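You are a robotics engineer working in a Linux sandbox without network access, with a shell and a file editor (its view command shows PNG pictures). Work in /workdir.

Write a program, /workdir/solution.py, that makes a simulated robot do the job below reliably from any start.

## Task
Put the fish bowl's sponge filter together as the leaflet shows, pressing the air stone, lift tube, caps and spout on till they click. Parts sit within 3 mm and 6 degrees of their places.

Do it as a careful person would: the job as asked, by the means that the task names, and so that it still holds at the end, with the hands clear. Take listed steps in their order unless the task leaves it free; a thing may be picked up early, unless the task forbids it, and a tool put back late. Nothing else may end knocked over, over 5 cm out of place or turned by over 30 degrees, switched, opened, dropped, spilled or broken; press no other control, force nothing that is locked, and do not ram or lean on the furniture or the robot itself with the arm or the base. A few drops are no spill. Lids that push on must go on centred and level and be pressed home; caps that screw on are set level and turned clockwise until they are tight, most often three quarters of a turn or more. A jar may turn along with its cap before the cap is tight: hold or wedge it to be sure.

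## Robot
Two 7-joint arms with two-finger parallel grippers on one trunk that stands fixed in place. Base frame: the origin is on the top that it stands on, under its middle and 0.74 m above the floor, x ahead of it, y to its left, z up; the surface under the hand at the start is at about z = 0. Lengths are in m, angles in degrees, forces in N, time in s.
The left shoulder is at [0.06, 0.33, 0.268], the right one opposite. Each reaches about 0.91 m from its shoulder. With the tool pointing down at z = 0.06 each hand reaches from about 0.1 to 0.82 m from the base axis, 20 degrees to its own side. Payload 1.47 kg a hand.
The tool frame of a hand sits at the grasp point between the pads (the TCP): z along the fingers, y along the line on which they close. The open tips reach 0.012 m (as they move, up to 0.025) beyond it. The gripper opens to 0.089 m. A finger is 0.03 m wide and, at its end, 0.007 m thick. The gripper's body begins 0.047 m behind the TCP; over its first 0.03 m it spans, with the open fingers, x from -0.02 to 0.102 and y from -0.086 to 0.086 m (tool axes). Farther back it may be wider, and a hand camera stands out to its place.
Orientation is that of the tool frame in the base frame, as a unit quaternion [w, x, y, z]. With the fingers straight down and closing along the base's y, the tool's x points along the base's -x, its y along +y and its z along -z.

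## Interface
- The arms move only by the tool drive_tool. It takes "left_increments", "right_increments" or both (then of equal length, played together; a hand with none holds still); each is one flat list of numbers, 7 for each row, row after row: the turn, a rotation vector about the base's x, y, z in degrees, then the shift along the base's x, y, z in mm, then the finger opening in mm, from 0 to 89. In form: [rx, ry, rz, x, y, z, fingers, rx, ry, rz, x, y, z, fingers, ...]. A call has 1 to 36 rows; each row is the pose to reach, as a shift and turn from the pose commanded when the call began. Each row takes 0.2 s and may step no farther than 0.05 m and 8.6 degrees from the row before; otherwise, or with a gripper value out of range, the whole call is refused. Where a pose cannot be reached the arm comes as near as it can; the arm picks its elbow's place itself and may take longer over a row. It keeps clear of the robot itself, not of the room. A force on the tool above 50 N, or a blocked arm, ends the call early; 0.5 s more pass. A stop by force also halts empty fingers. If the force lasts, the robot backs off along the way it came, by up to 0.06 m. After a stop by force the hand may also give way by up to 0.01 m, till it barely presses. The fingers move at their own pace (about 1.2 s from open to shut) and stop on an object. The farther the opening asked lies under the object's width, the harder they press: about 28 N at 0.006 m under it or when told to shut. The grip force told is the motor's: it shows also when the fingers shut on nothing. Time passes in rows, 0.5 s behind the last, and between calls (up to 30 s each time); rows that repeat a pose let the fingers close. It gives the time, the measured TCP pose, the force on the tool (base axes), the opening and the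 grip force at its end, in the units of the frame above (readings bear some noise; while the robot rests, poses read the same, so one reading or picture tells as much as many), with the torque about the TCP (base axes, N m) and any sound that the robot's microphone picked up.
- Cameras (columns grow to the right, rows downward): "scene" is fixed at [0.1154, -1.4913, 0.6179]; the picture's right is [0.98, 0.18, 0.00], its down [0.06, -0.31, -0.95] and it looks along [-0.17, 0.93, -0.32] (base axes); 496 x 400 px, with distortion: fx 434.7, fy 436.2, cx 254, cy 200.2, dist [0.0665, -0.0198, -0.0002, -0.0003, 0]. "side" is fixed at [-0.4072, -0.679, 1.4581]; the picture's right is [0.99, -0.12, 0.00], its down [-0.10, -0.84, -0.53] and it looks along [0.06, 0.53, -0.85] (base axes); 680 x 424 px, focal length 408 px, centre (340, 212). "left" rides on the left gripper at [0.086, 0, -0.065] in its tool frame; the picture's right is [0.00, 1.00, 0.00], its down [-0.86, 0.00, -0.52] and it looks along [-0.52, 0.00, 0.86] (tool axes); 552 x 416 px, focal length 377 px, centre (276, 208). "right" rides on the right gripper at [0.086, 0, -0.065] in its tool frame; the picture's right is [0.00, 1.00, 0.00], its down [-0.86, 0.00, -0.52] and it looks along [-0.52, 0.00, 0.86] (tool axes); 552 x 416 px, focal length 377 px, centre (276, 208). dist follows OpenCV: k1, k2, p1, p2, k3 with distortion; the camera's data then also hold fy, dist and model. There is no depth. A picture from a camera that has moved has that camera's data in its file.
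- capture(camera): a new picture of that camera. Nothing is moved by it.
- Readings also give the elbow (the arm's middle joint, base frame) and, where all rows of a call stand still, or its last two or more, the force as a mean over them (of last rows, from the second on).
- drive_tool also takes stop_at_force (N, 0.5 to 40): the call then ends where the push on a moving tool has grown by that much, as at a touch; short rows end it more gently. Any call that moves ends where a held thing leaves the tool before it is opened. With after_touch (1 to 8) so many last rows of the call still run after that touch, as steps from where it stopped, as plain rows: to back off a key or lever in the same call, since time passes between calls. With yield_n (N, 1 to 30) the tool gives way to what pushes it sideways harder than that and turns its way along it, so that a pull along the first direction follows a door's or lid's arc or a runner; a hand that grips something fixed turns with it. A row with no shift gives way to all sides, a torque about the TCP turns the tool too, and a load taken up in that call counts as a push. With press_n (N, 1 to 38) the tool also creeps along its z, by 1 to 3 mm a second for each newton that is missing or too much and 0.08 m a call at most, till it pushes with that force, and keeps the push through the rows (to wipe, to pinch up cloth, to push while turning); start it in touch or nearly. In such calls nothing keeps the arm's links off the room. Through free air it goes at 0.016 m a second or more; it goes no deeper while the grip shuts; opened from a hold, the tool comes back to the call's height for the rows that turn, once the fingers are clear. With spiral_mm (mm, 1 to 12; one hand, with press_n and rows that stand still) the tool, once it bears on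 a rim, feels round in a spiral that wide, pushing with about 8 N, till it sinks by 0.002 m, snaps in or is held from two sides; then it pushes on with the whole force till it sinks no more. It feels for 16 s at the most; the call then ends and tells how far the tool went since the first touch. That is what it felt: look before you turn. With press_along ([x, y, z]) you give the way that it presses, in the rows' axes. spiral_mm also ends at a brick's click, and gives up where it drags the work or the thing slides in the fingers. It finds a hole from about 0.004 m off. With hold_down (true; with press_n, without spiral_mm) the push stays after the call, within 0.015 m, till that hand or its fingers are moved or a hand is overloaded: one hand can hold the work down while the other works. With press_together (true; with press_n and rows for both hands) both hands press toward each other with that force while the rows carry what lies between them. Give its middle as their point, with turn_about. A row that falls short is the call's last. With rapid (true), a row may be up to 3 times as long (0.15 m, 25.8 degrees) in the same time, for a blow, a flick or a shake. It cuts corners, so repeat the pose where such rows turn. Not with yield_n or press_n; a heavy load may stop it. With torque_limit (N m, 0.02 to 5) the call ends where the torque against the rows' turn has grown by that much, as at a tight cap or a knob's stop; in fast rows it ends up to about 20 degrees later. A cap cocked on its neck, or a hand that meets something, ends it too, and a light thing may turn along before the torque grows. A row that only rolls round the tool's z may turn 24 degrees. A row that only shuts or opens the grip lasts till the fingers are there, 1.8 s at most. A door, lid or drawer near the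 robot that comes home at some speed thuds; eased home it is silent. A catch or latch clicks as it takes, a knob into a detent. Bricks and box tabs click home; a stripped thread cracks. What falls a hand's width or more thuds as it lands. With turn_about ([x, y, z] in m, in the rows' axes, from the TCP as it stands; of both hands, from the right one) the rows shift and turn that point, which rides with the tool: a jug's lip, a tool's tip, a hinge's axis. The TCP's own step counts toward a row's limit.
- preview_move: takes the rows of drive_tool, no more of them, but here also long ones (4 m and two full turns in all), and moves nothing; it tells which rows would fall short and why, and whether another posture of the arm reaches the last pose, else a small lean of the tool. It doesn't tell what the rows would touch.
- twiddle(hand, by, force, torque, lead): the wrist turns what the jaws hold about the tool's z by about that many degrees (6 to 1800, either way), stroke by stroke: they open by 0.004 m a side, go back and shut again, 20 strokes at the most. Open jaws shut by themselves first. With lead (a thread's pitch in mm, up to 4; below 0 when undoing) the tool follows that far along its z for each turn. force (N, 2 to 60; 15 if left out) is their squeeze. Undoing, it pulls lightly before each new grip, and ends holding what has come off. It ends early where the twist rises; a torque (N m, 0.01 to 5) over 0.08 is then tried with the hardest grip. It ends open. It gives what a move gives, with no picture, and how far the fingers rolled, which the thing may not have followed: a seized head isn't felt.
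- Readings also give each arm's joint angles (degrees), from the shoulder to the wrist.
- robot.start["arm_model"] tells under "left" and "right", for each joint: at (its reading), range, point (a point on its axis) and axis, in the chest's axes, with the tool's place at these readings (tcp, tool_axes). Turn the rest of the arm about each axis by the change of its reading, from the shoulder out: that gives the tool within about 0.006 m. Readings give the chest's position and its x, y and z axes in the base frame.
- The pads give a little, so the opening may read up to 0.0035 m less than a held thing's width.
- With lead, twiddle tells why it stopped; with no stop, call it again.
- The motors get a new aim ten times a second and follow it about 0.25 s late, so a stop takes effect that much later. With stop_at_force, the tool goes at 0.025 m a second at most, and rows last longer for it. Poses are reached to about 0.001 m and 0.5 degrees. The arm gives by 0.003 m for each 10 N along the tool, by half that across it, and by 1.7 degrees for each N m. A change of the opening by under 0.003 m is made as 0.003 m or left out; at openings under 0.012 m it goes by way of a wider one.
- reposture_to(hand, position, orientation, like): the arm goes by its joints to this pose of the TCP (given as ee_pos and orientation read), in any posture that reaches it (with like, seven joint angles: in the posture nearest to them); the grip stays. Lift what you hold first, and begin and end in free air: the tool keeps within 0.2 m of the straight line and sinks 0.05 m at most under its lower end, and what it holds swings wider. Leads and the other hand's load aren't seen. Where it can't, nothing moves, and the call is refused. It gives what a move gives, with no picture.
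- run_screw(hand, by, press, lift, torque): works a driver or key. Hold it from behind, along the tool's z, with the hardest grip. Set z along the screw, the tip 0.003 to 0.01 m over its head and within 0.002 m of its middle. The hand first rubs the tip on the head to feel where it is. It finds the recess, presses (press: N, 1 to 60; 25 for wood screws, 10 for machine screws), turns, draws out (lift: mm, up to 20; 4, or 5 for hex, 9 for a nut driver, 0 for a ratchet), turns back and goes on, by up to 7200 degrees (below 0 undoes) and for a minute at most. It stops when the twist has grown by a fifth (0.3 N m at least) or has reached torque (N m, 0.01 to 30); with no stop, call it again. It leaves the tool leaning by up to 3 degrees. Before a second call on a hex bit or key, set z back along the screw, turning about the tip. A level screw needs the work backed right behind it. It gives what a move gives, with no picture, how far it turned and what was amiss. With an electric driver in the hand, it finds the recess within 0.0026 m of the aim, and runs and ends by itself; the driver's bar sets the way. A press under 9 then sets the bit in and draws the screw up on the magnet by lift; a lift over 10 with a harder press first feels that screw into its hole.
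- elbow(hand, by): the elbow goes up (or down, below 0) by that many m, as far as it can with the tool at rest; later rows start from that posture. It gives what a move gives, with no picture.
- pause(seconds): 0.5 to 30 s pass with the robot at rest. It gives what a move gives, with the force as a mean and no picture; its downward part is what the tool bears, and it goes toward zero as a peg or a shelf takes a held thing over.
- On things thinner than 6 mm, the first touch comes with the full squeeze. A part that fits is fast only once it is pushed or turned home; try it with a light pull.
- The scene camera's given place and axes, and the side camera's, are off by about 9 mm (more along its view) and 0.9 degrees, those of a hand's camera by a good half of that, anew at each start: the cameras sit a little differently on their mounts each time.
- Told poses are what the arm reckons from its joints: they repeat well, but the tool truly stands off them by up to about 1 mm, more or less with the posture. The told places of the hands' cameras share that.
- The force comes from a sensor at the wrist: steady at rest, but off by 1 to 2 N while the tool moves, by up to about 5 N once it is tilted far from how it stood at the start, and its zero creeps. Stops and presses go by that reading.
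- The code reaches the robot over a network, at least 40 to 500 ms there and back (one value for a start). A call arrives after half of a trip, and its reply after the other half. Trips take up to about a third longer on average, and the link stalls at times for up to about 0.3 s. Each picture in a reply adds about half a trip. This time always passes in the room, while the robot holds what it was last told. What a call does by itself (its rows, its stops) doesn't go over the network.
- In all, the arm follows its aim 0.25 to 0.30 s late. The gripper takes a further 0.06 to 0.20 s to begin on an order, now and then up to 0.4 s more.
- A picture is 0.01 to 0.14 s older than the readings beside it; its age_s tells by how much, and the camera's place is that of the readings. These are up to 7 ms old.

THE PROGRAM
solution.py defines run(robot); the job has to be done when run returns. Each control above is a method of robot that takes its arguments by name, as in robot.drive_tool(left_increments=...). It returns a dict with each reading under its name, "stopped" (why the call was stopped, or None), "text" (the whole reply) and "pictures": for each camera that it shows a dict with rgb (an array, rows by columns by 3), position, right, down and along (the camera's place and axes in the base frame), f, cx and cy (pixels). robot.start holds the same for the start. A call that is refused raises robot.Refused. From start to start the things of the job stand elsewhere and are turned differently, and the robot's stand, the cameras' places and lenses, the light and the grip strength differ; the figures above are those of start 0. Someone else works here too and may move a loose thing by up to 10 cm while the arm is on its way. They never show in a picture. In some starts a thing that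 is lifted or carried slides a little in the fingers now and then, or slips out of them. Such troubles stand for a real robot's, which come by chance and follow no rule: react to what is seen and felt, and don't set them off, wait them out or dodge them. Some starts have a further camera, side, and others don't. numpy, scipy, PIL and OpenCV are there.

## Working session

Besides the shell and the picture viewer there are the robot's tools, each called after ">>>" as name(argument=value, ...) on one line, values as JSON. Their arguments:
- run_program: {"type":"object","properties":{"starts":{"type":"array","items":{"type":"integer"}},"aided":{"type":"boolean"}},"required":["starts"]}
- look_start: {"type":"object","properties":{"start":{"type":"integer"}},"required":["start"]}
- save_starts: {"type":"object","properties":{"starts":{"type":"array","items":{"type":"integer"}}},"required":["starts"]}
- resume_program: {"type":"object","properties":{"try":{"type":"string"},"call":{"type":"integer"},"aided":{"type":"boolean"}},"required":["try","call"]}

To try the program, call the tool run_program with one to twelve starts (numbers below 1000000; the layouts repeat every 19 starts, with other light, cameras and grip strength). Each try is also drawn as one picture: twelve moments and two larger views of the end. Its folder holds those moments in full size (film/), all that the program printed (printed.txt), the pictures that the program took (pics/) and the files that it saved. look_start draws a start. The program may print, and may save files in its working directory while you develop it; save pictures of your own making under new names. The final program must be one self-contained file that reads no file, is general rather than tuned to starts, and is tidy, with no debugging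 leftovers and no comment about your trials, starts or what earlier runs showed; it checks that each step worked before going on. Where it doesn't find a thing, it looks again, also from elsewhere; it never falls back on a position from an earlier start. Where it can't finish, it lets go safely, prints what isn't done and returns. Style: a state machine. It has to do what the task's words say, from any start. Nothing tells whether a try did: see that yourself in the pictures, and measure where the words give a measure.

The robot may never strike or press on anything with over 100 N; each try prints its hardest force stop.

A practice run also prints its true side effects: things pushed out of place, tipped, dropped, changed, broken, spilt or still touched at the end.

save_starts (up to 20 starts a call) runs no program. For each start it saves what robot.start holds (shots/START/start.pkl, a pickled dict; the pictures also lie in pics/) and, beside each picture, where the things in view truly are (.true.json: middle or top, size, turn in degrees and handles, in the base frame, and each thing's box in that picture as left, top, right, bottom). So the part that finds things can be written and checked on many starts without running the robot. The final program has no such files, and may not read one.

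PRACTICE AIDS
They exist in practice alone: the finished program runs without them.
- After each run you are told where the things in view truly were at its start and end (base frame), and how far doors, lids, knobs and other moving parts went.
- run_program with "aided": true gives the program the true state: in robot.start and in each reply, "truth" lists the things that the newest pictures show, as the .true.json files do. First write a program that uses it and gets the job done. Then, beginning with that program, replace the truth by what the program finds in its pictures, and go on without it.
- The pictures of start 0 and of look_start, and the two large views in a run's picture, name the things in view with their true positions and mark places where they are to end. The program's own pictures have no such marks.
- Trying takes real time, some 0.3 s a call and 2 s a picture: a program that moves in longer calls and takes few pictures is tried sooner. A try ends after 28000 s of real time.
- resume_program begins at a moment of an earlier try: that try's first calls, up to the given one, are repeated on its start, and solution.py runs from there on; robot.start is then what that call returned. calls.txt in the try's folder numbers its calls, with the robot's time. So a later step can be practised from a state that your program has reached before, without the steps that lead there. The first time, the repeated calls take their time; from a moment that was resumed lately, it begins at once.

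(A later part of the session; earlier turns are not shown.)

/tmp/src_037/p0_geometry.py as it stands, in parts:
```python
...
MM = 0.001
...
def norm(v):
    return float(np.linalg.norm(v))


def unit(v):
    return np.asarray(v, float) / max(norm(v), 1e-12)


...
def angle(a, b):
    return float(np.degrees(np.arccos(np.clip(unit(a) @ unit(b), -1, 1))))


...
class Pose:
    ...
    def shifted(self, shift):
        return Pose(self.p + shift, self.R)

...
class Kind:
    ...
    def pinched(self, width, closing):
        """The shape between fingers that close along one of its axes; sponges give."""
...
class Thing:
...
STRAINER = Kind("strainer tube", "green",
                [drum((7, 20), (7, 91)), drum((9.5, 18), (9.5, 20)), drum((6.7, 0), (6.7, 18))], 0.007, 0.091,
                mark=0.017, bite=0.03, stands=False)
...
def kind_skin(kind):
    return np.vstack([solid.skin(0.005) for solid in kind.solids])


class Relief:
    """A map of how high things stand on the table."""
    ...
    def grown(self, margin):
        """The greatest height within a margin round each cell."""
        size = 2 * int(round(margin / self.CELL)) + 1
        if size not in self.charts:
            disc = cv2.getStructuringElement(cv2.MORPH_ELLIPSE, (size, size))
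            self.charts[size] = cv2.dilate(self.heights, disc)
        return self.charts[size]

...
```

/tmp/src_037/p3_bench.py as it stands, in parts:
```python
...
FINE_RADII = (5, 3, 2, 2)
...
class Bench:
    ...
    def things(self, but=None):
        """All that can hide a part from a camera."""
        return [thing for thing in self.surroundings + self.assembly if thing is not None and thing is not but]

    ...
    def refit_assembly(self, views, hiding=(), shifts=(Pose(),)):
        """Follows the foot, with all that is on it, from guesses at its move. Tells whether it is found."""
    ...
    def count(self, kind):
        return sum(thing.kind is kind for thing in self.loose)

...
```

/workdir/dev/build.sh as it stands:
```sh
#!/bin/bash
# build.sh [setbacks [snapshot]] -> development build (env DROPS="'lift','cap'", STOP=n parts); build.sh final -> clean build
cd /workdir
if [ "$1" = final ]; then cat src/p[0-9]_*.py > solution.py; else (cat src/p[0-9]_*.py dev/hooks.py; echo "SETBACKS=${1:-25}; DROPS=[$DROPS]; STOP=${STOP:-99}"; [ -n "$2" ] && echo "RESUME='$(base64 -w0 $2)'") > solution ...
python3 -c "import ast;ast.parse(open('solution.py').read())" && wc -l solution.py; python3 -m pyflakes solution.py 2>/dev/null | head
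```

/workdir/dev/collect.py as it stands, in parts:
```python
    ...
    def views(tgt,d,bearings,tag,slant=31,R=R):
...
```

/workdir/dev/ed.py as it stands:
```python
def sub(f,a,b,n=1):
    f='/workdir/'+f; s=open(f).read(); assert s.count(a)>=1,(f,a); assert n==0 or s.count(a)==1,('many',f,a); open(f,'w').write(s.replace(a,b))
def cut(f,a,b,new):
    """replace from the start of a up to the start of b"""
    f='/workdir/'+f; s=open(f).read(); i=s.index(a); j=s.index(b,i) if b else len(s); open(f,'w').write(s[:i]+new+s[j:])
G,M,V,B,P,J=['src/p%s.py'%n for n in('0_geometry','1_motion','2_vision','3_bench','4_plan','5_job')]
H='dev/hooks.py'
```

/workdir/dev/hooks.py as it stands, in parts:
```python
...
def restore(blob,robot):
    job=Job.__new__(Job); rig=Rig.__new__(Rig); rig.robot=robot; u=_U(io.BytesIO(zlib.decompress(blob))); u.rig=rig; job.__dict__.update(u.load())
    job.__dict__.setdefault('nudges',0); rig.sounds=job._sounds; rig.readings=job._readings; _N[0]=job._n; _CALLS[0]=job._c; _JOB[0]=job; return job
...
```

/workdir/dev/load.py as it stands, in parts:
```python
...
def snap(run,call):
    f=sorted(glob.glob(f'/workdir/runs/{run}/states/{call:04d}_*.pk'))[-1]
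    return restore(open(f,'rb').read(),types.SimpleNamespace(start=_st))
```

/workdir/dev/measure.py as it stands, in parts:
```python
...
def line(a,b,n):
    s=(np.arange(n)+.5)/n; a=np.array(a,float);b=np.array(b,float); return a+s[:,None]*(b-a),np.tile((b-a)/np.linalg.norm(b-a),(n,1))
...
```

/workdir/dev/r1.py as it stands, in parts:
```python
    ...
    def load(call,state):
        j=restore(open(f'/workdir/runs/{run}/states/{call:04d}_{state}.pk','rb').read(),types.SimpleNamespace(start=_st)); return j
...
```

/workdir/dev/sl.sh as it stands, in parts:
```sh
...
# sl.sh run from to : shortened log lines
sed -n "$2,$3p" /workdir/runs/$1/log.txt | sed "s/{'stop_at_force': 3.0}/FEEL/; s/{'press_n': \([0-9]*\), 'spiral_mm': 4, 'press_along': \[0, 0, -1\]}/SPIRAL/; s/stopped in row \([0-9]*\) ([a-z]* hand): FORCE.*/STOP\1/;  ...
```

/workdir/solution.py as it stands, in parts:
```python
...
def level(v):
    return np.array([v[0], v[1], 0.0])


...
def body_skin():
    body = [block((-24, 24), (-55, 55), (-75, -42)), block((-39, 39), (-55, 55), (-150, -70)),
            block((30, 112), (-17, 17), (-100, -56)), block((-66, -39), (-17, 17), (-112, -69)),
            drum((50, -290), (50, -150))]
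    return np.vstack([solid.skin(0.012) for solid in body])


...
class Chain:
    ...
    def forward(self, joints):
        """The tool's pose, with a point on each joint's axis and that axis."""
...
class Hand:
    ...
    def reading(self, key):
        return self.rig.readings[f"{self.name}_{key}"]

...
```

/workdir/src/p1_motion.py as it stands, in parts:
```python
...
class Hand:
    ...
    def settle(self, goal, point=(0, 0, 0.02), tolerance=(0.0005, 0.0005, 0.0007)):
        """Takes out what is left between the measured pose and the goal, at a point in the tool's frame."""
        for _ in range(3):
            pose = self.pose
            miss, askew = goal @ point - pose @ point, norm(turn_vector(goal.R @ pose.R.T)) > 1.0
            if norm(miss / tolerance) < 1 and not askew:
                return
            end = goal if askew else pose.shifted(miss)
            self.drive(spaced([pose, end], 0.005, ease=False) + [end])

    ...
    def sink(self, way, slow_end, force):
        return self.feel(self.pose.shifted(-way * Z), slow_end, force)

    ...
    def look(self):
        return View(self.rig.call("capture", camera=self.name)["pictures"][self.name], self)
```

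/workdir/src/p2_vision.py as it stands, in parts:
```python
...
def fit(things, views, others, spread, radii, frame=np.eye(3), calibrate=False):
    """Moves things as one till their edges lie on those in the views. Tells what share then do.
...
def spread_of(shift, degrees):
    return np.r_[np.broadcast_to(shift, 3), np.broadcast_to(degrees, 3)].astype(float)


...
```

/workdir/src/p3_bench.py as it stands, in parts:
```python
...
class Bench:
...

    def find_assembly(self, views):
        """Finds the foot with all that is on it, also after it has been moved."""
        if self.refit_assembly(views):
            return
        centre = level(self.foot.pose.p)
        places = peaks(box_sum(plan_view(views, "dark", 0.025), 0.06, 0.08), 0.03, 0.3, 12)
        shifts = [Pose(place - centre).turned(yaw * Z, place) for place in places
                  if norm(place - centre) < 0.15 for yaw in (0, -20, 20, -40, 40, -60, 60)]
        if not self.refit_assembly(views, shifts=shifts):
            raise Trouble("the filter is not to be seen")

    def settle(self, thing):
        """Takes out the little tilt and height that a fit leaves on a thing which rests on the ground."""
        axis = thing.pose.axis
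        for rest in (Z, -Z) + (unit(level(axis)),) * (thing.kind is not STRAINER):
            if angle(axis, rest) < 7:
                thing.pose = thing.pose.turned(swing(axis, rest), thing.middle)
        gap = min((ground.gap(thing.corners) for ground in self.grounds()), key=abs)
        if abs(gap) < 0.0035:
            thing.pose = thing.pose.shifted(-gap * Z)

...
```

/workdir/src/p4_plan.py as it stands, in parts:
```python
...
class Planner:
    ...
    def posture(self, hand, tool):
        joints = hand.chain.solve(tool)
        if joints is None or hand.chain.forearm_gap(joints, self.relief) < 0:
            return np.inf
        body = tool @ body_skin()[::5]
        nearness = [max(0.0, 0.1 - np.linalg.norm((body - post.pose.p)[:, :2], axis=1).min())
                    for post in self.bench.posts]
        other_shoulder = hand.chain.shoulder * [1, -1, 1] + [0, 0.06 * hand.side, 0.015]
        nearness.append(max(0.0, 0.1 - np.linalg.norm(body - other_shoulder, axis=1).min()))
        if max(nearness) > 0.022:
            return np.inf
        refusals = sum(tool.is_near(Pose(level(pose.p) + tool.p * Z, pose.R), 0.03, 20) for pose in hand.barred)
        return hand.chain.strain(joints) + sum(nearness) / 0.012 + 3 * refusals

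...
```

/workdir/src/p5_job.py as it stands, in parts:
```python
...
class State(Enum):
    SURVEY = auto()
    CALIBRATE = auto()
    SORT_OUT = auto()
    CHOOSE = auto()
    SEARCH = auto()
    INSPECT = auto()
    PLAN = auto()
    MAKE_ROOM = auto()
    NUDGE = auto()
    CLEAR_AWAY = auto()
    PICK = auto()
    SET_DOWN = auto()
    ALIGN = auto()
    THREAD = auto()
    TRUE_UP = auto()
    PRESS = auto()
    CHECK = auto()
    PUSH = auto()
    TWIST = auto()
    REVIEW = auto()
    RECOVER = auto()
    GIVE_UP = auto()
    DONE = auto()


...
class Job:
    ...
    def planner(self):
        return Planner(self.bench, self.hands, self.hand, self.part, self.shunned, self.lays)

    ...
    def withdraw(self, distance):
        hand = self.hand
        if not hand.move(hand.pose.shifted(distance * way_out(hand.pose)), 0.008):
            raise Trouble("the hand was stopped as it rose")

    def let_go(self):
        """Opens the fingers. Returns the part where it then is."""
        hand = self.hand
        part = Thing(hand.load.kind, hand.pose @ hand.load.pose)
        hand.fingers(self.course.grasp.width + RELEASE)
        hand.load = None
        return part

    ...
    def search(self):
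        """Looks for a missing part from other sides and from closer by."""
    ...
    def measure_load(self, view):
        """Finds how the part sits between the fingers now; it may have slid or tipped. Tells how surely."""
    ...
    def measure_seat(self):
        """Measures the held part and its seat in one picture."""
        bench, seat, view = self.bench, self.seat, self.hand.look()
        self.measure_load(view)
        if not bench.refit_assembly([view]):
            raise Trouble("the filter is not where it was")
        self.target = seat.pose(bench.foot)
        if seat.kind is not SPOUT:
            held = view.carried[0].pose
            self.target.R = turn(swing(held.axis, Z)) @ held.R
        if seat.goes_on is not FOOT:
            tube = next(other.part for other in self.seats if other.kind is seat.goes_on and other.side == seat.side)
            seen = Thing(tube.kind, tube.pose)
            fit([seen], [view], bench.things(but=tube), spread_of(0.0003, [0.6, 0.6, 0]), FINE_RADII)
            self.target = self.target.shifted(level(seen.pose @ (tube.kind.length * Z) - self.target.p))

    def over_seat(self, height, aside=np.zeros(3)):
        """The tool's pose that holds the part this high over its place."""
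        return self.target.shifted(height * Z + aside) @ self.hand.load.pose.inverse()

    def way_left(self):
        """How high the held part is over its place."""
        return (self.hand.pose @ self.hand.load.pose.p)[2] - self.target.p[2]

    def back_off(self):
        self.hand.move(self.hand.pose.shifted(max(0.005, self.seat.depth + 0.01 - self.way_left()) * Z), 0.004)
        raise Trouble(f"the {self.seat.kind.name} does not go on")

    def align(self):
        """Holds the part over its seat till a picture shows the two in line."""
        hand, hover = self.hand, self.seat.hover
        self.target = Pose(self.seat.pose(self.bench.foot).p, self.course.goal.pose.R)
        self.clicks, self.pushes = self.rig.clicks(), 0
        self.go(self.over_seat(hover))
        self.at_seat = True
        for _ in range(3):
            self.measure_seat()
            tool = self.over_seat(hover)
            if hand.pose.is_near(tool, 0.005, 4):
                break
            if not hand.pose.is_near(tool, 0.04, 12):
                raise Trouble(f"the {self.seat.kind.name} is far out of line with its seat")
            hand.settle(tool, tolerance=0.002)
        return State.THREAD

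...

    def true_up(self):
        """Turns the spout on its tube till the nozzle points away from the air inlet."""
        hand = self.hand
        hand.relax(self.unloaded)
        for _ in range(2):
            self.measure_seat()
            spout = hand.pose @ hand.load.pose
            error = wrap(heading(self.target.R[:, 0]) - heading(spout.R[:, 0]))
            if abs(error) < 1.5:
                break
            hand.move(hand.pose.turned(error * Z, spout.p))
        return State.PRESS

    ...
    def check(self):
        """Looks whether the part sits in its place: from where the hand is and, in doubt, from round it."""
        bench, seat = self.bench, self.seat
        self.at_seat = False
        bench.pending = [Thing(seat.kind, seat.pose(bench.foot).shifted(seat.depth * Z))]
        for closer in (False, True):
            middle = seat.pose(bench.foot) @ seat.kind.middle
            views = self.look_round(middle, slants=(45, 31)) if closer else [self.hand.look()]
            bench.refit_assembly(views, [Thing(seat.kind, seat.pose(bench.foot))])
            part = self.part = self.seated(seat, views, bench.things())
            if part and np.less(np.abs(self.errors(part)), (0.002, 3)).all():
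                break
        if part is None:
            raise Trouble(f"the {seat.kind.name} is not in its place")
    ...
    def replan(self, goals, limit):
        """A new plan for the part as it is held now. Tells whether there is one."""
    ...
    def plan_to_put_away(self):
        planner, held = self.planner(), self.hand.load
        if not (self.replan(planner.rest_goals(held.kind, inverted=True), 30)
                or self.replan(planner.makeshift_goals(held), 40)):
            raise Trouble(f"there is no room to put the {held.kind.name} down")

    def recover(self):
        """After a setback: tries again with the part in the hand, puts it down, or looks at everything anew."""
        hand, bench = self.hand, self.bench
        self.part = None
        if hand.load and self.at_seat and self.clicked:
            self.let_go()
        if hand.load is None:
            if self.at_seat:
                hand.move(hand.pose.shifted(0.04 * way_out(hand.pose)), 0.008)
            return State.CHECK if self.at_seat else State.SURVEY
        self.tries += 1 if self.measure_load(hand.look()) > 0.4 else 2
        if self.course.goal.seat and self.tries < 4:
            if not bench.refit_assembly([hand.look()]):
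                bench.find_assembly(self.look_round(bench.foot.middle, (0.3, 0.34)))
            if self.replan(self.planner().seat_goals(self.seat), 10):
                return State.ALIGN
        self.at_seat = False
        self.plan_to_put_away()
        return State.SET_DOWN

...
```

```bash
cd /workdir && cat > dev/inhand.py <<'E'
# inhand.py RUNGLOB : last in-hand support at ALIGN, error of the believed height and true tilt, pecks that followed
import sys,re,glob,ast,collections,numpy as np
R=collections.defaultdict(list)
for f in sorted(glob.glob(f'/workdir/runs/{sys.argv[1]}_start*/log.txt')):
    txt=open(f).read(); B=re.split(r'\n(?=[A-Z_]+  \[t )',txt)
    for b,nxt in zip(B,B[1:]):
        m=re.match(r'ALIGN  \[t \d+ call (\d+) pic \d+ \w+\] (.*)',b)
        if not m or not nxt.startswith('THREAD'): continue
        k=m[2]; fits=re.findall(r'fit %s 1 v \[(\d+)\] sup ([\d.]+)'%k,b)
        h=re.search(r'held mid (\[.*?\])',b); t=re.search(r'truth (.*)',b)
        if not(fits and h and t): continue
        fits=[float(s) for v,s in fits if v==fits[-1][0]]; h=np.array(ast.literal_eval(h[1])); T=ast.literal_eval(t[1])
        if not T: continue
        t=min(T,key=lambda t:np.linalg.norm(t[0]-h))
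        if np.linalg.norm(t[0]-h)>15: continue
        R[k].append((max(fits[:2]),round(t[0][2]-h[2],1),t[1],nxt.count("'stop_at_force': 6")+nxt.count("4.5}"),'TROUBLE' in nxt,f.split('/')[-2][:],int(m[1])))
for k,v in R.items():
    a=np.array([r[:4] for r in v]); print(k,len(v),'sup pct',np.percentile(a[:,0],[0,3,10,50]).round(2),'dz',np.percentile(a[:,1],[0,3,50,97,100]).round(1),'tilt',np.percentile(a[:,2],[50,97,100]))
    if k in sys.argv[2:]:
        for r in sorted(v)[:14]: print('    ',r)
E
python3 dev/inhand.py '03[568]' cap | sed 's/np.float64//; s/, /,/g'
```

```text
air stone 34 sup pct [0.47 0.5  0.63 0.94] dz [-1.  -1.  -0.3  0.4  0.5] tilt [  1.   174.03 177.  ]
lift tube 32 sup pct [0.66 0.71 0.77 0.94] dz [-1.  -0.5  0.4  1.   1.4] tilt [0. 1. 1.]
strainer tube 64 sup pct [0.65 0.69 0.71 0.82] dz [-1.3 -1.1  0.4  1.   1.2] tilt [0. 1. 1.]
coarse sponge 64 sup pct [0.54 0.68 0.74 0.81] dz [-0.5  0.   1.   2.   2.2] tilt [0. 2. 3.]
fine sponge 64 sup pct [0.63 0.65 0.7  0.86] dz [-0.8 -0.6  0.8  1.7  1.9] tilt [  0.5 180.  180. ]
cap 81 sup pct [0.42 0.61 0.71 0.95] dz [-2.4 -1.2  0.4  1.4  1.9] tilt [ 0.   5.6 12. ]
     (0.42,(-2.4),11,12,True,'038_start121',536)
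     (0.46,(-1.6),12,2,False,'035_start70',368)
     (0.59,(1.1),0,1,False,'036_start89',930)
     (0.64,(-1.1),1,1,False,'038_start119',545)
     (0.67,(1.5),0,1,False,'038_start118',348)
     (0.68,(-0.6),0,1,False,'038_start116',412)
     (0.7,(0.7),6,0,True,'038_start121',601)
     (0.71,(-0.4),0,1,False,'035_start72',466)
     (0.71,(-0.4),0,1,False,'035_start72',538)
     (0.73,(1.2),5,0,True,'038_start121',609)
     (0.75,(0.4),0,1,False,'035_start73',384)
     (0.77,(0.7),0,1,False,'038_start120',366)
     (0.78,(1.9),1,1,False,'035_start75',475)
     (0.8,(-0.8),0,1,False,'036_start87',898)
spout 31 sup pct [0.67 0.68 0.69 0.8 ] dz [-1.  -1.  -0.2  0.8  0.9] tilt [0.  1.1 2. ]
```

```bash
cd /workdir && cat dev/load.py | head -30; sed -n '60,125p' dev/hooks.py | grep -n -i -E "resume|pickle|state" | cut -c1-260
```

```text
import sys,os,glob,types,pickle
os.environ.setdefault('OMP_NUM_THREADS','1')
exec(open('/workdir/solution.py').read())
_LOG=open('/dev/null','w')
_st=pickle.load(open(sorted(glob.glob('/workdir/shots/*/start.pkl'))[0],'rb'))
def snap(run,call):
    f=sorted(glob.glob(f'/workdir/runs/{run}/states/{call:04d}_*.pk'))[-1]
    return restore(open(f,'rb').read(),types.SimpleNamespace(start=_st))
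5:        cv2.putText(im,'%d %s'%(v.number,state),(4,16),0,.6,(0,255,255),2); cv2.imwrite('ov/%03d.jpg'%v.number,im,[cv2.IMWRITE_JPEG_QUALITY,92])
8:class _P(pickle.Pickler):
15:class _U(pickle.Unpickler):
26:        self.state=name; t0=time.process_time(); dbg('%s  [t %.0f call %d pic %d %s]'%(name.upper(),self.rig.readings['time'],_CALLS[0],_N[0],self.hand.name),self.seat.kind.name if self.seat else '')
27:        if name not in('choose','plan'): open('states/%04d_%s.pk'%(_CALLS[0],name),'wb').write(_snap(self))
28:        if name=='choose' and len(self.bench.fitted)>=STOP: return State.DONE
41:            pickle.dump(dict(state=name,calls=_CALLS[0],mounts=[(h.mount.p,h.mount.R,h.tint) for h in self.hands]),open('last.pkl','wb'))
43:for _s in State:
44:    if _s is not State.DONE: _wrap(_s.name.lower())
45:RESUME=None
48:    _LOG=open('log.txt','w'); os.makedirs('ov',exist_ok=True); os.makedirs('states',exist_ok=True); _N[0]=_CALLS[0]=0
50:    if RESUME: job=restore(base64.b64decode(RESUME),robot); first=State[job.state.upper()]; job.setbacks=0
51:    else: job=Job(robot); _JOB[0]=job; job.state=''; first=State.SURVEY
```

```bash
cd /workdir && dev/build.sh 40 >/dev/null && cat > /tmp/b.py <<'E'
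exec(open('/workdir/dev/load.py').read())
j=snap('038_start121',343)
np.set_printoptions(precision=3,suppress=True,linewidth=150)
P={}
for h in j.hands:
    pose,pts,ax=h.chain.forward(h.joints); P[h.name]=pts
    print(h.name,h.joints,'tool',h.pose.p,'axis',h.pose.axis,'x',h.pose.R[:,0]); print(pts); print('elbow',h.reading('elbow'))
r=j.hands[0]; body=r.pose@body_skin()
L=P['left']; R_=P['right']
seg=lambda a,b: a+np.linspace(0,1,30)[:,None]*(b-a)
from scipy.spatial.distance import cdist
for nm,l in (('base',seg(level(L[0]),L[0])),('upper',seg(L[1],L[3])),('fore',seg(L[3],L[5]))):
    print(nm,'body',cdist(body,l).min().round(3),'wrist',cdist(seg(R_[5],r.pose.p),l).min().round(3),'forearm',cdist(seg(R_[3],R_[5]),l).min().round(3))
j0=snap('038_start121',303); print(j0.hands[0].joints); j0=snap('038_start121',270); print(j0.hands[1].joints, j0.hands[1].pose.p)
E
python3 /tmp/b.py; cp /tmp/final_037.py solution.py; sed -n '334,344p' runs/038_start121/calls.txt
```

```text
right [ 42.5  46.5  48.6  75.  -33.9  73.3 151.2] tool [0.237 0.283 0.161] axis [-0.012  0.003 -1.   ] x [ 0.504 -0.864 -0.008]
[[ 0.06  -0.33   0.268]
 [ 0.06  -0.33   0.268]
 [ 0.217 -0.187  0.47 ]
 [ 0.208 -0.141  0.445]
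 [ 0.242  0.206  0.408]
 [ 0.242  0.206  0.408]
 [ 0.239  0.282  0.311]]
elbow [0.2081, -0.141, 0.444]
left [-66.2  -2.4 -13.5 101.   -0.8  81.3 -19.5] tool [0.14  0.79  0.341] axis [-0.004 -0.    -1.   ] x [ 0.498  0.867 -0.002]
[[0.06  0.33  0.268]
 [0.06  0.33  0.268]
 [0.055 0.319 0.561]
 [0.064 0.37  0.563]
 [0.127 0.715 0.588]
 [0.127 0.715 0.588]
 [0.14  0.79  0.491]]
elbow [0.064, 0.3711, 0.563]
base body 0.119 wrist 0.184 forearm 0.261
upper body 0.119 wrist 0.195 forearm 0.229
fore body 0.184 wrist 0.287 forearm 0.287
[ 30.4  15.8  23.8 110.5  -7.3  54.4 -17.6]
[-74.4  -2.4  -5.5 101.2  -0.3  81.1 -20. ] [0.14 0.79 0.34]
334 646.8 s drive_tool
335 647.0 s capture
336 648.0 s preview_move
337 653.3 s drive_tool
338 653.6 s preview_move
339 653.9 s preview_move
340 654.1 s preview_move
341 654.4 s preview_move
342 654.6 s preview_move
343 662.4 s drive_tool
344 662.7 s preview_move
```

```bash
cd /workdir && python3 - <<'E'
exec(open('dev/ed.py').read())
# 1. level ground prior
sub(B,'''    def settle(self, thing):
        """Takes out the little tilt and height that a fit leaves on a thing which rests on the ground."""
        axis = thing.pose.axis
        for rest in (Z, -Z) + (unit(level(axis)),) * (thing.kind is not STRAINER):
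            if angle(axis, rest) < 7:
''','''    def could_lean(self, thing):
        """Whether there is a step in the ground, or a neighbour, for a thing to lean on."""
        relief, cells = self.relief(but=thing), Relief.cells(thing.pose @ kind_skin(thing.kind))
        return relief.grown(0.004)[cells].max() - relief.heights[cells].min() > 0.002

    def settle(self, thing):
        """Takes out the tilt and height that a fit leaves on a thing which rests on the ground."""
        axis, most = thing.pose.axis, 7 if self.could_lean(thing) else 22
        for rest in (Z, -Z) + (unit(level(axis)),) * (thing.kind is not STRAINER):
            if angle(axis, rest) < most:
''')
sub(B,'''    def find_assembly(self, views):''','''    def rise_of(self, things, view):
        """How far fitted things stand above their places in a view."""
        others, found = [other for other in self.things() if other not in things], []
        for rise in (0, 0.005, 0.01, 0.015):
            moved = [Thing(thing.kind, thing.pose.shifted(rise * Z)) for thing in things]
            support = fit(moved, [view], others, spread_of([0.0005, 0.0005, 0.002], [1, 1, 0]), FINE_RADII)
            found.append((support - 0.12 * (rise > 0), moved[0].pose.p[2] - things[0].pose.p[2]))
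        return max(found)[1]

    def find_assembly(self, views):''')
# 2. crooked grips are not tried on the strainers
sub(J,'''        """Measures the held part and its seat in one picture."""
        bench, seat, view = self.bench, self.seat, self.hand.look()
        self.measure_load(view)
''','''        """Measures the held part and its seat in one picture. Tells how surely the part was measured."""
        bench, seat, view = self.bench, self.seat, self.hand.look()
        sureness = self.measure_load(view)
''')
sub(J,'''            self.target = self.target.shifted(level(seen.pose @ (tube.kind.length * Z) - self.target.p))
''','''            self.target = self.target.shifted(level(seen.pose @ (tube.kind.length * Z) - self.target.p))
        return sureness
''')
sub(J,'''        """Holds the part over its seat till a picture shows the two in line."""''',
'''        """Holds the part over its seat till a picture shows the two in line.

        A part that may sit crooked in the fingers could wedge on a strainer, so it is taken anew.
        """''')
sub(J,'''        for _ in range(3):
            self.measure_seat()
            tool = self.over_seat(hover)
''','''        for _ in range(3):
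            if self.measure_seat() < 0.5 and self.seat.goes_on is STRAINER and self.lays < 2:
                self.plan_to_put_away()
                return State.SET_DOWN
            tool = self.over_seat(hover)
''')
sub(J,'''        planner, held = self.planner(), self.hand.load
        if not (self.replan(''','''        planner, held, self.at_seat = self.planner(), self.hand.load, False
        if not (self.replan(''')
sub(J,'''        self.at_seat = False
        self.plan_to_put_away()
''','''        self.plan_to_put_away()
''')
# 3. a strainer that comes along
sub(J,'''    TRUE_UP = auto()
''','''    RESEAT = auto()
    TRUE_UP = auto()
''')
sub(J,'''self.seat.depth + 0.01 - self.way_left()) * Z), 0.004)''','''self.seat.depth + 0.008 - self.way_left()) * Z), 0.004)''')
sub(J,'''    def true_up(self):''','''    def draws_strainer(self, view):
        """Whether the strainer, which only stands in its hole, has come up with the held part."""
        column = [seat.part for seat in self.seats if seat.part and seat.side == self.seat.side]
        return self.at_seat and self.seat.goes_on is STRAINER and self.bench.rise_of(column, view) > 0.004

    def reseat(self):
        """The part is on its strainer after all: lowers the two till the strainer stands in its hole again."""
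        hand = self.hand
        hand.sink(self.way_left(), 0.02, 6)
        hand.load.pose = hand.load.pose.shifted(min(0, self.seat.depth - 0.003 - self.way_left()) * hand.pose.R[2])
        if self.tries < 4:
            return State.PRESS
        self.let_go()
        self.withdraw(0.03 + self.seat.kind.bite)
        return State.CHECK

    def true_up(self):''')
sub(J,'''        self.tries += 1 if self.measure_load(hand.look()) > 0.4 else 2
        if self.course.goal.seat and self.tries < 4:
            if not bench.refit_assembly([hand.look()]):
''','''        view = hand.look()
        self.tries += 1 if self.measure_load(view) > 0.4 else 2
        if self.draws_strainer(view):
            return State.RESEAT
        if self.course.goal.seat and self.tries < 4:
            if not bench.refit_assembly([view]):
''')
# 4. more room for the other arm
sub(P,'''        refusals = sum(''','''        from_other_arm = np.linalg.norm((body - hand.chain.shoulder * [1, -1, 1])[:, :2], axis=1).min()
        nearness.append(0.8 * max(0.0, 0.145 - from_other_arm))
        refusals = sum(''')
E
cat > /tmp/t.py <<'E'
exec(open('/workdir/dev/load.py').read())
print(open('/workdir/dev/views.py').read()[:1500])
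E
dev/build.sh 40; python3 /tmp/t.py
```

```text
2658 solution.py
exec(open('/workdir/dev/load.py').read())
import json
from PIL import Image
def views_of(run,job):
    metas=[]; f=open(f'/workdir/runs/{run}/views.pk','rb')
    while True:
        try: metas.append(pickle.load(f))
        except EOFError: break
    files=sorted(x for x in glob.glob(f'/workdir/runs/{run}/pics/*.png') if not os.path.basename(x).startswith('000')); files.sort(key=lambda f:int(os.path.basename(f).split('_')[0]))
    return metas,files
def view(run,job,n):
    metas,files=views_of(run,job); m=metas[n]; h=[h for h in job.hands if h.name==m['hand']][0]
    d=json.load(open(files[n][:-4]+'.json')); d['rgb']=np.asarray(Image.open(files[n]).convert('RGB'))
    h.rig.readings[h.name+'_gripper_width']=m['width']; load,h.load=h.load,None; t=camera_pose(d)@h.told_mount.inverse(); h.rig.readings[h.name+'_ee_pos']=m.get('ee',t.p); h.rig.readings[h.name+'_orientation']=m.get('quat',np.roll(Rotation.from_matrix(t.R).as_quat(),1)); v=View(d,h); h.load=load; v.number=n; return v
if __name__=='__main__':
    job=snap('026_start7',59)
    for n in (11,12,13,14):
        v=view('026_start7',job,n); im=np.clip(v.image*v.hand.tint*1.2,0,255).astype(np.uint8)[...,::-1].copy(); im=cv2.resize(im,None,fx=2,fy=2)
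        for (x,z),c in (((.499,0),(0,0,255)),((.499,.008),(0,255,0))):
            for y in np.arange(.1,.335,.005):
                p=v.project(np.array([x,y,z]))*2+.5; cv2.circle(im,(int(p[0]),int(p[1])),1,c,-1)
        for sl,c in((.728,(255,0,0)),(.51,(0,255,255)),(.36,(255
```

```bash
cd /workdir && python3 - <<'E'
exec(open('dev/ed.py').read())
sub(J,'''        column = [seat.part for seat in self.seats if seat.part and seat.side == self.seat.side]
        return self.at_seat and self.seat.goes_on is STRAINER and self.bench.rise_of(column, view) > 0.004
''','''        if not self.at_seat or self.seat.goes_on is not STRAINER or self.way_left() > self.seat.depth + 0.018:
            return False
        column = [seat.part for seat in self.seats if seat.part and seat.side == self.seat.side]
        return self.bench.rise_of(column, view) > 0.004
''')
E
dev/build.sh 40; cat > /tmp/t.py <<'E'
src=open('/workdir/dev/views.py').read().split("if __name__")[0]; exec(src)
import re,collections
def lview(run,job,n):
    v=view(run,job,n); h=v.hand
    v.carried=[Thing(h.load.kind.pinched(h.width,h.load.pose.R[1]),v.tool@h.load.pose)]; return v
out=collections.defaultdict(list)
for r in sorted(glob.glob('/workdir/runs/03[568]_start*')):
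    run=r.split('/')[-1]
    for m in re.finditer(r'^(RECOVER|THREAD)  \[t \d+ call (\d+) pic (\d+) \w+\] (cap|fine sponge|coarse sponge)',open(r+'/log.txt').read(),re.M):
        if m[1]=='THREAD' and hash(m[0])%4: continue
        f=glob.glob(f'{r}/states/{int(m[2]):04d}_{m[1].lower()}.pk')
        job=restore(open(f[0],'rb').read(),types.SimpleNamespace(start=_st)); _JOB[0]=job
        if not(job.hand.load and job.at_seat): continue
        if run=='038_start121' and int(m[2])>610: continue
        v=lview(run,job,int(m[3])-(m[1]=='THREAD'))
        col=[s.part for s in job.seats if s.part and s.side==job.seat.side]
        x=round(job.bench.rise_of(col,v)/MM,1)
        if m[1]=='RECOVER' or x>2: print(run,m[1],m[2],m[4],'way left',round((job.way_left()-job.seat.depth)/MM),'rise',x)
        out[m[4]].append(x)
for k,v in out.items(): print(k,len(v),np.percentile(v,[0,50,100]))
j=snap('038_start121',525); print(j.part.tilt); j.bench.settle(j.part); print(j.part.tilt,j.part.middle)
j=snap('038_start117',399)
E
timeout 560 python3 /tmp/t.py 2>&1 | tail -30
```

```text
2660 solution.py
036_start85 RECOVER 702 cap way left 29 rise 0.4
038_start117 RECOVER 424 cap way left 32 rise -0.3
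038_start121 RECOVER 594 cap way left 10 rise 11.8
038_start121 RECOVER 599 cap way left 35 rise 0.2
038_start121 RECOVER 607 cap way left 11 rise -1.1
fine sponge 9 [-0.4  0.1  0.4]
coarse sponge 16 [-0.9  -0.05  0.5 ]
cap 13 [-1.1  0.  11.8]
11.75602435088808
0.0 [0.31715817 0.12710163 0.0155    ]
```

```bash
cd /workdir && STOP=9 dev/build.sh 40 runs/038_start121/states/0594_recover.pk
```

```text
2661 solution.py
```

>>> resume_program(try="038_start121", call=594, aided=true)

```text
start 121: the program ran to its end; ended at 1114 s after 23 calls; force stops 0; side effects: none; picture: runs/039_start121/film.png
truly, at the start (base frame, m): strainer tube middle [0.415, 0.23, 0.055], turned -90.0 degrees; coarse filter sponge middle [0.227, 0.361, 0.02], turned 95.0 degrees; fine filter sponge middle [0.369, -0.131, 0.025], turned -118.0 degrees; strainer tube middle [0.355, 0.23, 0.055], turned -90.0 degrees; coarse filter sponge middle [0.369, 0.35, 0.025], turned 95.0 degrees; fine filter sponge middle [0.231, 0.191, 0.02], turned 26.0 degrees; air stone middle [0.485, 0.283, 0.005], turned -65.0 degrees; lift tube middle [0.415, 0.02, 0.058], turned -90.0 degrees; filter spout middle [0.219, -0.093, 0.011], turned -92.0 degrees; strainer cap middle [0.3, 0.107, 0.016], turned 86.0 degrees; strainer cap middle [0.468, 0.35, 0.016], turned -158.0 degrees; candle cup middle [0.44, 0.445, 0.026], turned -90.0 degrees; drip dish middle [0.45, 0.52, 0.016], turned -90.0 degrees; filter leaflet middle [0.595, 0.125, 0.133], turned -90.0 degrees; candle cup middle [0.36, 0.445, 0.026], turned -90.0 degrees; drip dish middle [0.365, 0.52, 0.016], turned -90.0 degrees
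truly, at the end (base frame, m): strainer tube middle [0.382, 0.092, 0.061], turned 167.0 degrees; coarse filter sponge middle [0.382, 0.092, 0.051], turned 60.0 degrees; fine filter sponge middle [0.382, 0.092, 0.082], turned 142.0 degrees; strainer tube middle [0.382, 0.16, 0.061], turned -178.0 degrees; coarse filter sponge middle [0.382, 0.16, 0.051], turned -172.0 degrees; fine filter sponge middle [0.382, 0.16, 0.082], turned -44.0 degrees; air stone middle [0.382, 0.125, 0.052], turned 134.0 degrees; lift tube middle [0.382, 0.125, 0.082], turned 94.0 degrees; filter spout middle [0.219, -0.093, 0.011], turned -92.0 degrees; strainer cap middle [0.382, 0.16, 0.105], turned -60.0 degrees; strainer cap middle [0.475, 0.352, 0.013], turned -161.0 degrees; filter foot middle [0.388, 0.125, 0.028], turned -90.0 degrees; beige work board middle [0.36, 0.125, 0.014], turned -90.0 degrees; filter leaflet middle [0.604, 0.123, 0.133], turned -92.0 degrees; candle cup middle [0.36, 0.445, 0.026], turned -90.0 degrees; candle cup middle [0.44, 0.445, 0.026], turned -90.0 degrees
cap fitted
```

```bash
cd /workdir && dev/build.sh 40 runs/038_start121/states/0536_align.pk
```

```text
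2661 solution.py
```

>>> resume_program(try="038_start121", call=536, aided=true)

```text
start 121: the program ran to its end; ended at 1495 s after 287 calls; force stops 0; side effects: none; picture: runs/040_start121/film.png
truly, at the start (base frame, m): strainer tube middle [0.415, 0.23, 0.055], turned -90.0 degrees; coarse filter sponge middle [0.227, 0.361, 0.02], turned 95.0 degrees; fine filter sponge middle [0.369, -0.131, 0.025], turned -118.0 degrees; strainer tube middle [0.355, 0.23, 0.055], turned -90.0 degrees; coarse filter sponge middle [0.369, 0.35, 0.025], turned 95.0 degrees; fine filter sponge middle [0.231, 0.191, 0.02], turned 26.0 degrees; air stone middle [0.485, 0.283, 0.005], turned -65.0 degrees; lift tube middle [0.415, 0.02, 0.058], turned -90.0 degrees; filter spout middle [0.219, -0.093, 0.011], turned -92.0 degrees; strainer cap middle [0.3, 0.107, 0.016], turned 86.0 degrees; strainer cap middle [0.468, 0.35, 0.016], turned -158.0 degrees; candle cup middle [0.44, 0.445, 0.026], turned -90.0 degrees; drip dish middle [0.45, 0.52, 0.016], turned -90.0 degrees; filter leaflet middle [0.595, 0.125, 0.133], turned -90.0 degrees; candle cup middle [0.36, 0.445, 0.026], turned -90.0 degrees; drip dish middle [0.365, 0.52, 0.016], turned -90.0 degrees
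truly, at the end (base frame, m): strainer tube middle [0.382, 0.092, 0.061], turned 168.0 degrees; coarse filter sponge middle [0.381, 0.092, 0.051], turned 60.0 degrees; fine filter sponge middle [0.381, 0.092, 0.082], turned 143.0 degrees; strainer tube middle [0.381, 0.16, 0.061], turned -179.0 degrees; coarse filter sponge middle [0.381, 0.16, 0.051], turned -177.0 degrees; fine filter sponge middle [0.381, 0.16, 0.082], turned -48.0 degrees; lift tube middle [0.381, 0.126, 0.082], turned 94.0 degrees; filter spout middle [0.373, 0.126, 0.137], turned -90.0 degrees; strainer cap middle [0.381, 0.16, 0.105], turned 130.0 degrees; strainer cap middle [0.382, 0.092, 0.105], turned 90.0 degrees; pink candle middle [0.27, 0.688, 0.059], turned -90.0 degrees; green candle middle [0.27, 0.643, 0.059], turned -90.0 degrees; cream candle middle [0.27, 0.598, 0.059], turned -90.0 degrees; crystal ball middle [0.28, 0.93, 0.028], turned -90.0 degrees; candle block middle [0.27, 0.643, 0.022], turned -90.0 degrees; dark green work board middle [0.36, 0.725, 0.005], turned -90.0 degrees
cap fitted
align: the cap is far out of line with its seat
cap fitted
spout fitted
the filter is put together
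```

```bash
cd /workdir; cp /tmp/final_037.py solution.py; for r in 040_start121 038_start117; do n=$(grep -n "far out of line" runs/$r/log.txt | head -1 | cut -d: -f1); sed -n "$((n-26)),$((n+2))p" runs/$r/log.txt | sed 's/, /,/g; s/    / /g; s/; the commanded.*//; s/stopped in row/stop/; s/{.stop_at_force.: /f/' | grep -v -E "overlap|fit (foot|board|strainer)|hollow" | cut -c1-140; echo; done
```

```text
 fit cap 1 v [98] sup 0.99 d [-0.1,0.0,0.5] r [-1.4,0.2,0.0]
 fit cap 1 v [98] sup 0.44 d [-0.1,0.1,-1.2] r [-1.7,0.0,-0.0]
 truth [([381.0,160.0,105.0],0,130.0),([475.0,352.0,14.0],42,-158.0)]
CHOOSE  [t 1074 call 593 pic 99 right] cap
INSPECT  [t 1074 call 593 pic 99 right] cap
 locate cap [474.5,352.1,14.1] tilt 35 worth 0.68
 truth [([381.0,160.0,105.0],0,130.0),([475.0,352.0,14.0],42,-158.0)]
PLAN  [t 1093 call 601 pic 101 left] cap
 plan left SEAT cost 1.8 g0.8 w27+14 lean 15/20 yaw -163/-105 fall 0 held [-0.3,-0.0,20.6] cpu 0.6
PICK  [t 1093 call 601 pic 101 left] cap
 fit cap 1 v [101] sup 0.93 d [-0.3,-1.2,-0.2] r [-0.0,0.0,-0.0]
   #608 n21 d[0.8,0.4,-44.9] f3.0} p [479.6,352.9,33.5] F [0.3,0.3,0.1] w40.8 g0.1   stop 19 (left hand): FORCE tool got
   #612 n3 d[0.0,0.0,0.0]  p [479.7,352.8,34.5] F [-0.1,-0.1,0.4] w28.5 g27.3   
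ALIGN  [t 1116 call 614 pic 102 left] cap
 fit cap 1 v [102] sup 0.36 d [0.8,0.4,0.1] r [-0.1,-0.0,-0.0]
 fit cap 1 v [102] sup 0.52 d [3.5,0.0,0.2] r [0.2,-0.5,0.1]
 fit cap 1 v [102] sup 0.56 d [-1.6,0.1,4.8] r [-0.0,-9.0,-0.0]
 fit cap 1 v [102] sup 0.71 d [0.1,0.1,3.5] r [0.0,2.1,0.0]
  TROUBLE the cap is far out of line with its seat
 target [380.8,91.3,98.1] held mid [381.0,92.0,141.3]
 truth [([381.0,160.0,105.0],0,130.0),([382.0,93.0,143.0],12,-102.0)]

 fit cap 1 v [65] sup 0.45 d [-2.7,-0.6,-0.2] r [0.0,-0.0,0.0]
   #414 n2 d[-2.6,-0.1,-0.5]  p [128.2,12.6,70.6] F [1.1,0.3,0.4] w40.4 g0.1   head pan,tilt: [-4.2,66.4]
   #415 n2 d[-0.7,0.2,0.6]  p [127.1,12.9,71.7] F [1.1,0.2,0.5] w40.4 g0.0   head pan,tilt: [-4.2,66.4]
   #416 n2 d[0.4,-0.1,-0.5]  p [127.2,12.9,71.7] F [1.0,0.3,0.6] w40.4 g0.1   head pan,tilt: [-4.2,66.4]
   #417 n21 d[-0.6,2.6,-45.9] f3.0} p [127.2,15.4,29.8] F [1.0,0.3,0.6] w40.4 g0.0   head pan,tilt: [-4.2,66.4] stop 19 (right hand): FORCE 
   #418 n2 d[-0.5,-0.2,0.8]  p [126.8,15.1,30.7] F [0.8,0.1,0.2] w40.4 g0.1   head pan,tilt: [-4.2,66.4]
   #419 n3 d[0.0,0.0,0.0]  p [126.1,15.1,30.9] F [0.7,-0.1,0.3] w26.4 g18.4   head pan,tilt: [-4.2,66.4]
   #421 n8 d[0.9,-2.6,41.4]  p [127.1,12.3,72.2] F [0.7,0.0,-0.2] w26.4 g15.3   head pan,tilt: [-4.2,66.4]
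ALIGN  [t 749 call 421 pic 66 right] cap
   #423 n18 d[151.0,4.8,95.5]  p [278.6,17.3,167.3] F [0.2,0.3,0.4] w26.4 g15.6   head pan,tilt: [-4.2,66.4]
 fit cap 1 v [66] sup 0.33 d [-0.3,-0.3,-0.0] r [0.1,1.7,-0.0]
 fit cap 1 v [66] sup 0.34 d [-0.3,-0.3,0.0] r [0.1,2.0,-0.0]
 fit cap 1 v [66] sup 0.52 d [1.3,-0.1,-0.7] r [-0.9,12.6,0.3]
 fit cap 1 v [66] sup 0.54 d [2.6,-0.1,-4.7] r [-1.0,32.6,0.2]
 fit cap 1 v [66] sup 0.52 d [1.6,-0.1,3.6] r [-0.9,-7.2,0.4]
 fit cap 1 v [66] sup 0.39 d [2.2,0.3,0.2] r [-0.0,4.2,0.0]
 fit cap 1 v [66] sup 0.49 d [-1.3,-0.1,-0.3] r [0.0,-0.8,-0.0]
  TROUBLE the cap is far out of line with its seat
 target [280.6,7.8,98.4] held mid [281.3,7.4,144.9]
 truth [([281.0,7.0,145.0],15,-150.0),([180.0,-163.0,16.0],0,-168.0)]
```

```bash
cd /workdir && cat dev/build.sh && dev/build.sh final && md5sum solution.py && wc -l solution.py && (python -m pyflakes solution.py; awk 'length>120' solution.py | wc -l; grep -n -i -E "debug|trial|start [0-9]|truth|DEV|todo|open\(" solution.py | head -20)
```

```text
#!/bin/bash
# build.sh [setbacks [snapshot]] -> development build (env DROPS="'lift','cap'", STOP=n parts); build.sh final -> clean build
cd /workdir
if [ "$1" = final ]; then cat src/p[0-9]_*.py > solution.py; else (cat src/p[0-9]_*.py dev/hooks.py; echo "SETBACKS=${1:-25}; DROPS=[$DROPS]; STOP=${STOP:-99}"; [ -n "$2" ] && echo "RESUME='$(base64 -w0 $2)'") > solution.py; fi
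python3 -c "import ast;ast.parse(open('solution.py').read())" && wc -l solution.py; python3 -m pyflakes solution.py 2>/dev/null | head
2548 solution.py
433de292e840bccf10019a3f722fd0ad  solution.py
2548 solution.py
0
python3.13: No module named pyflakes
```

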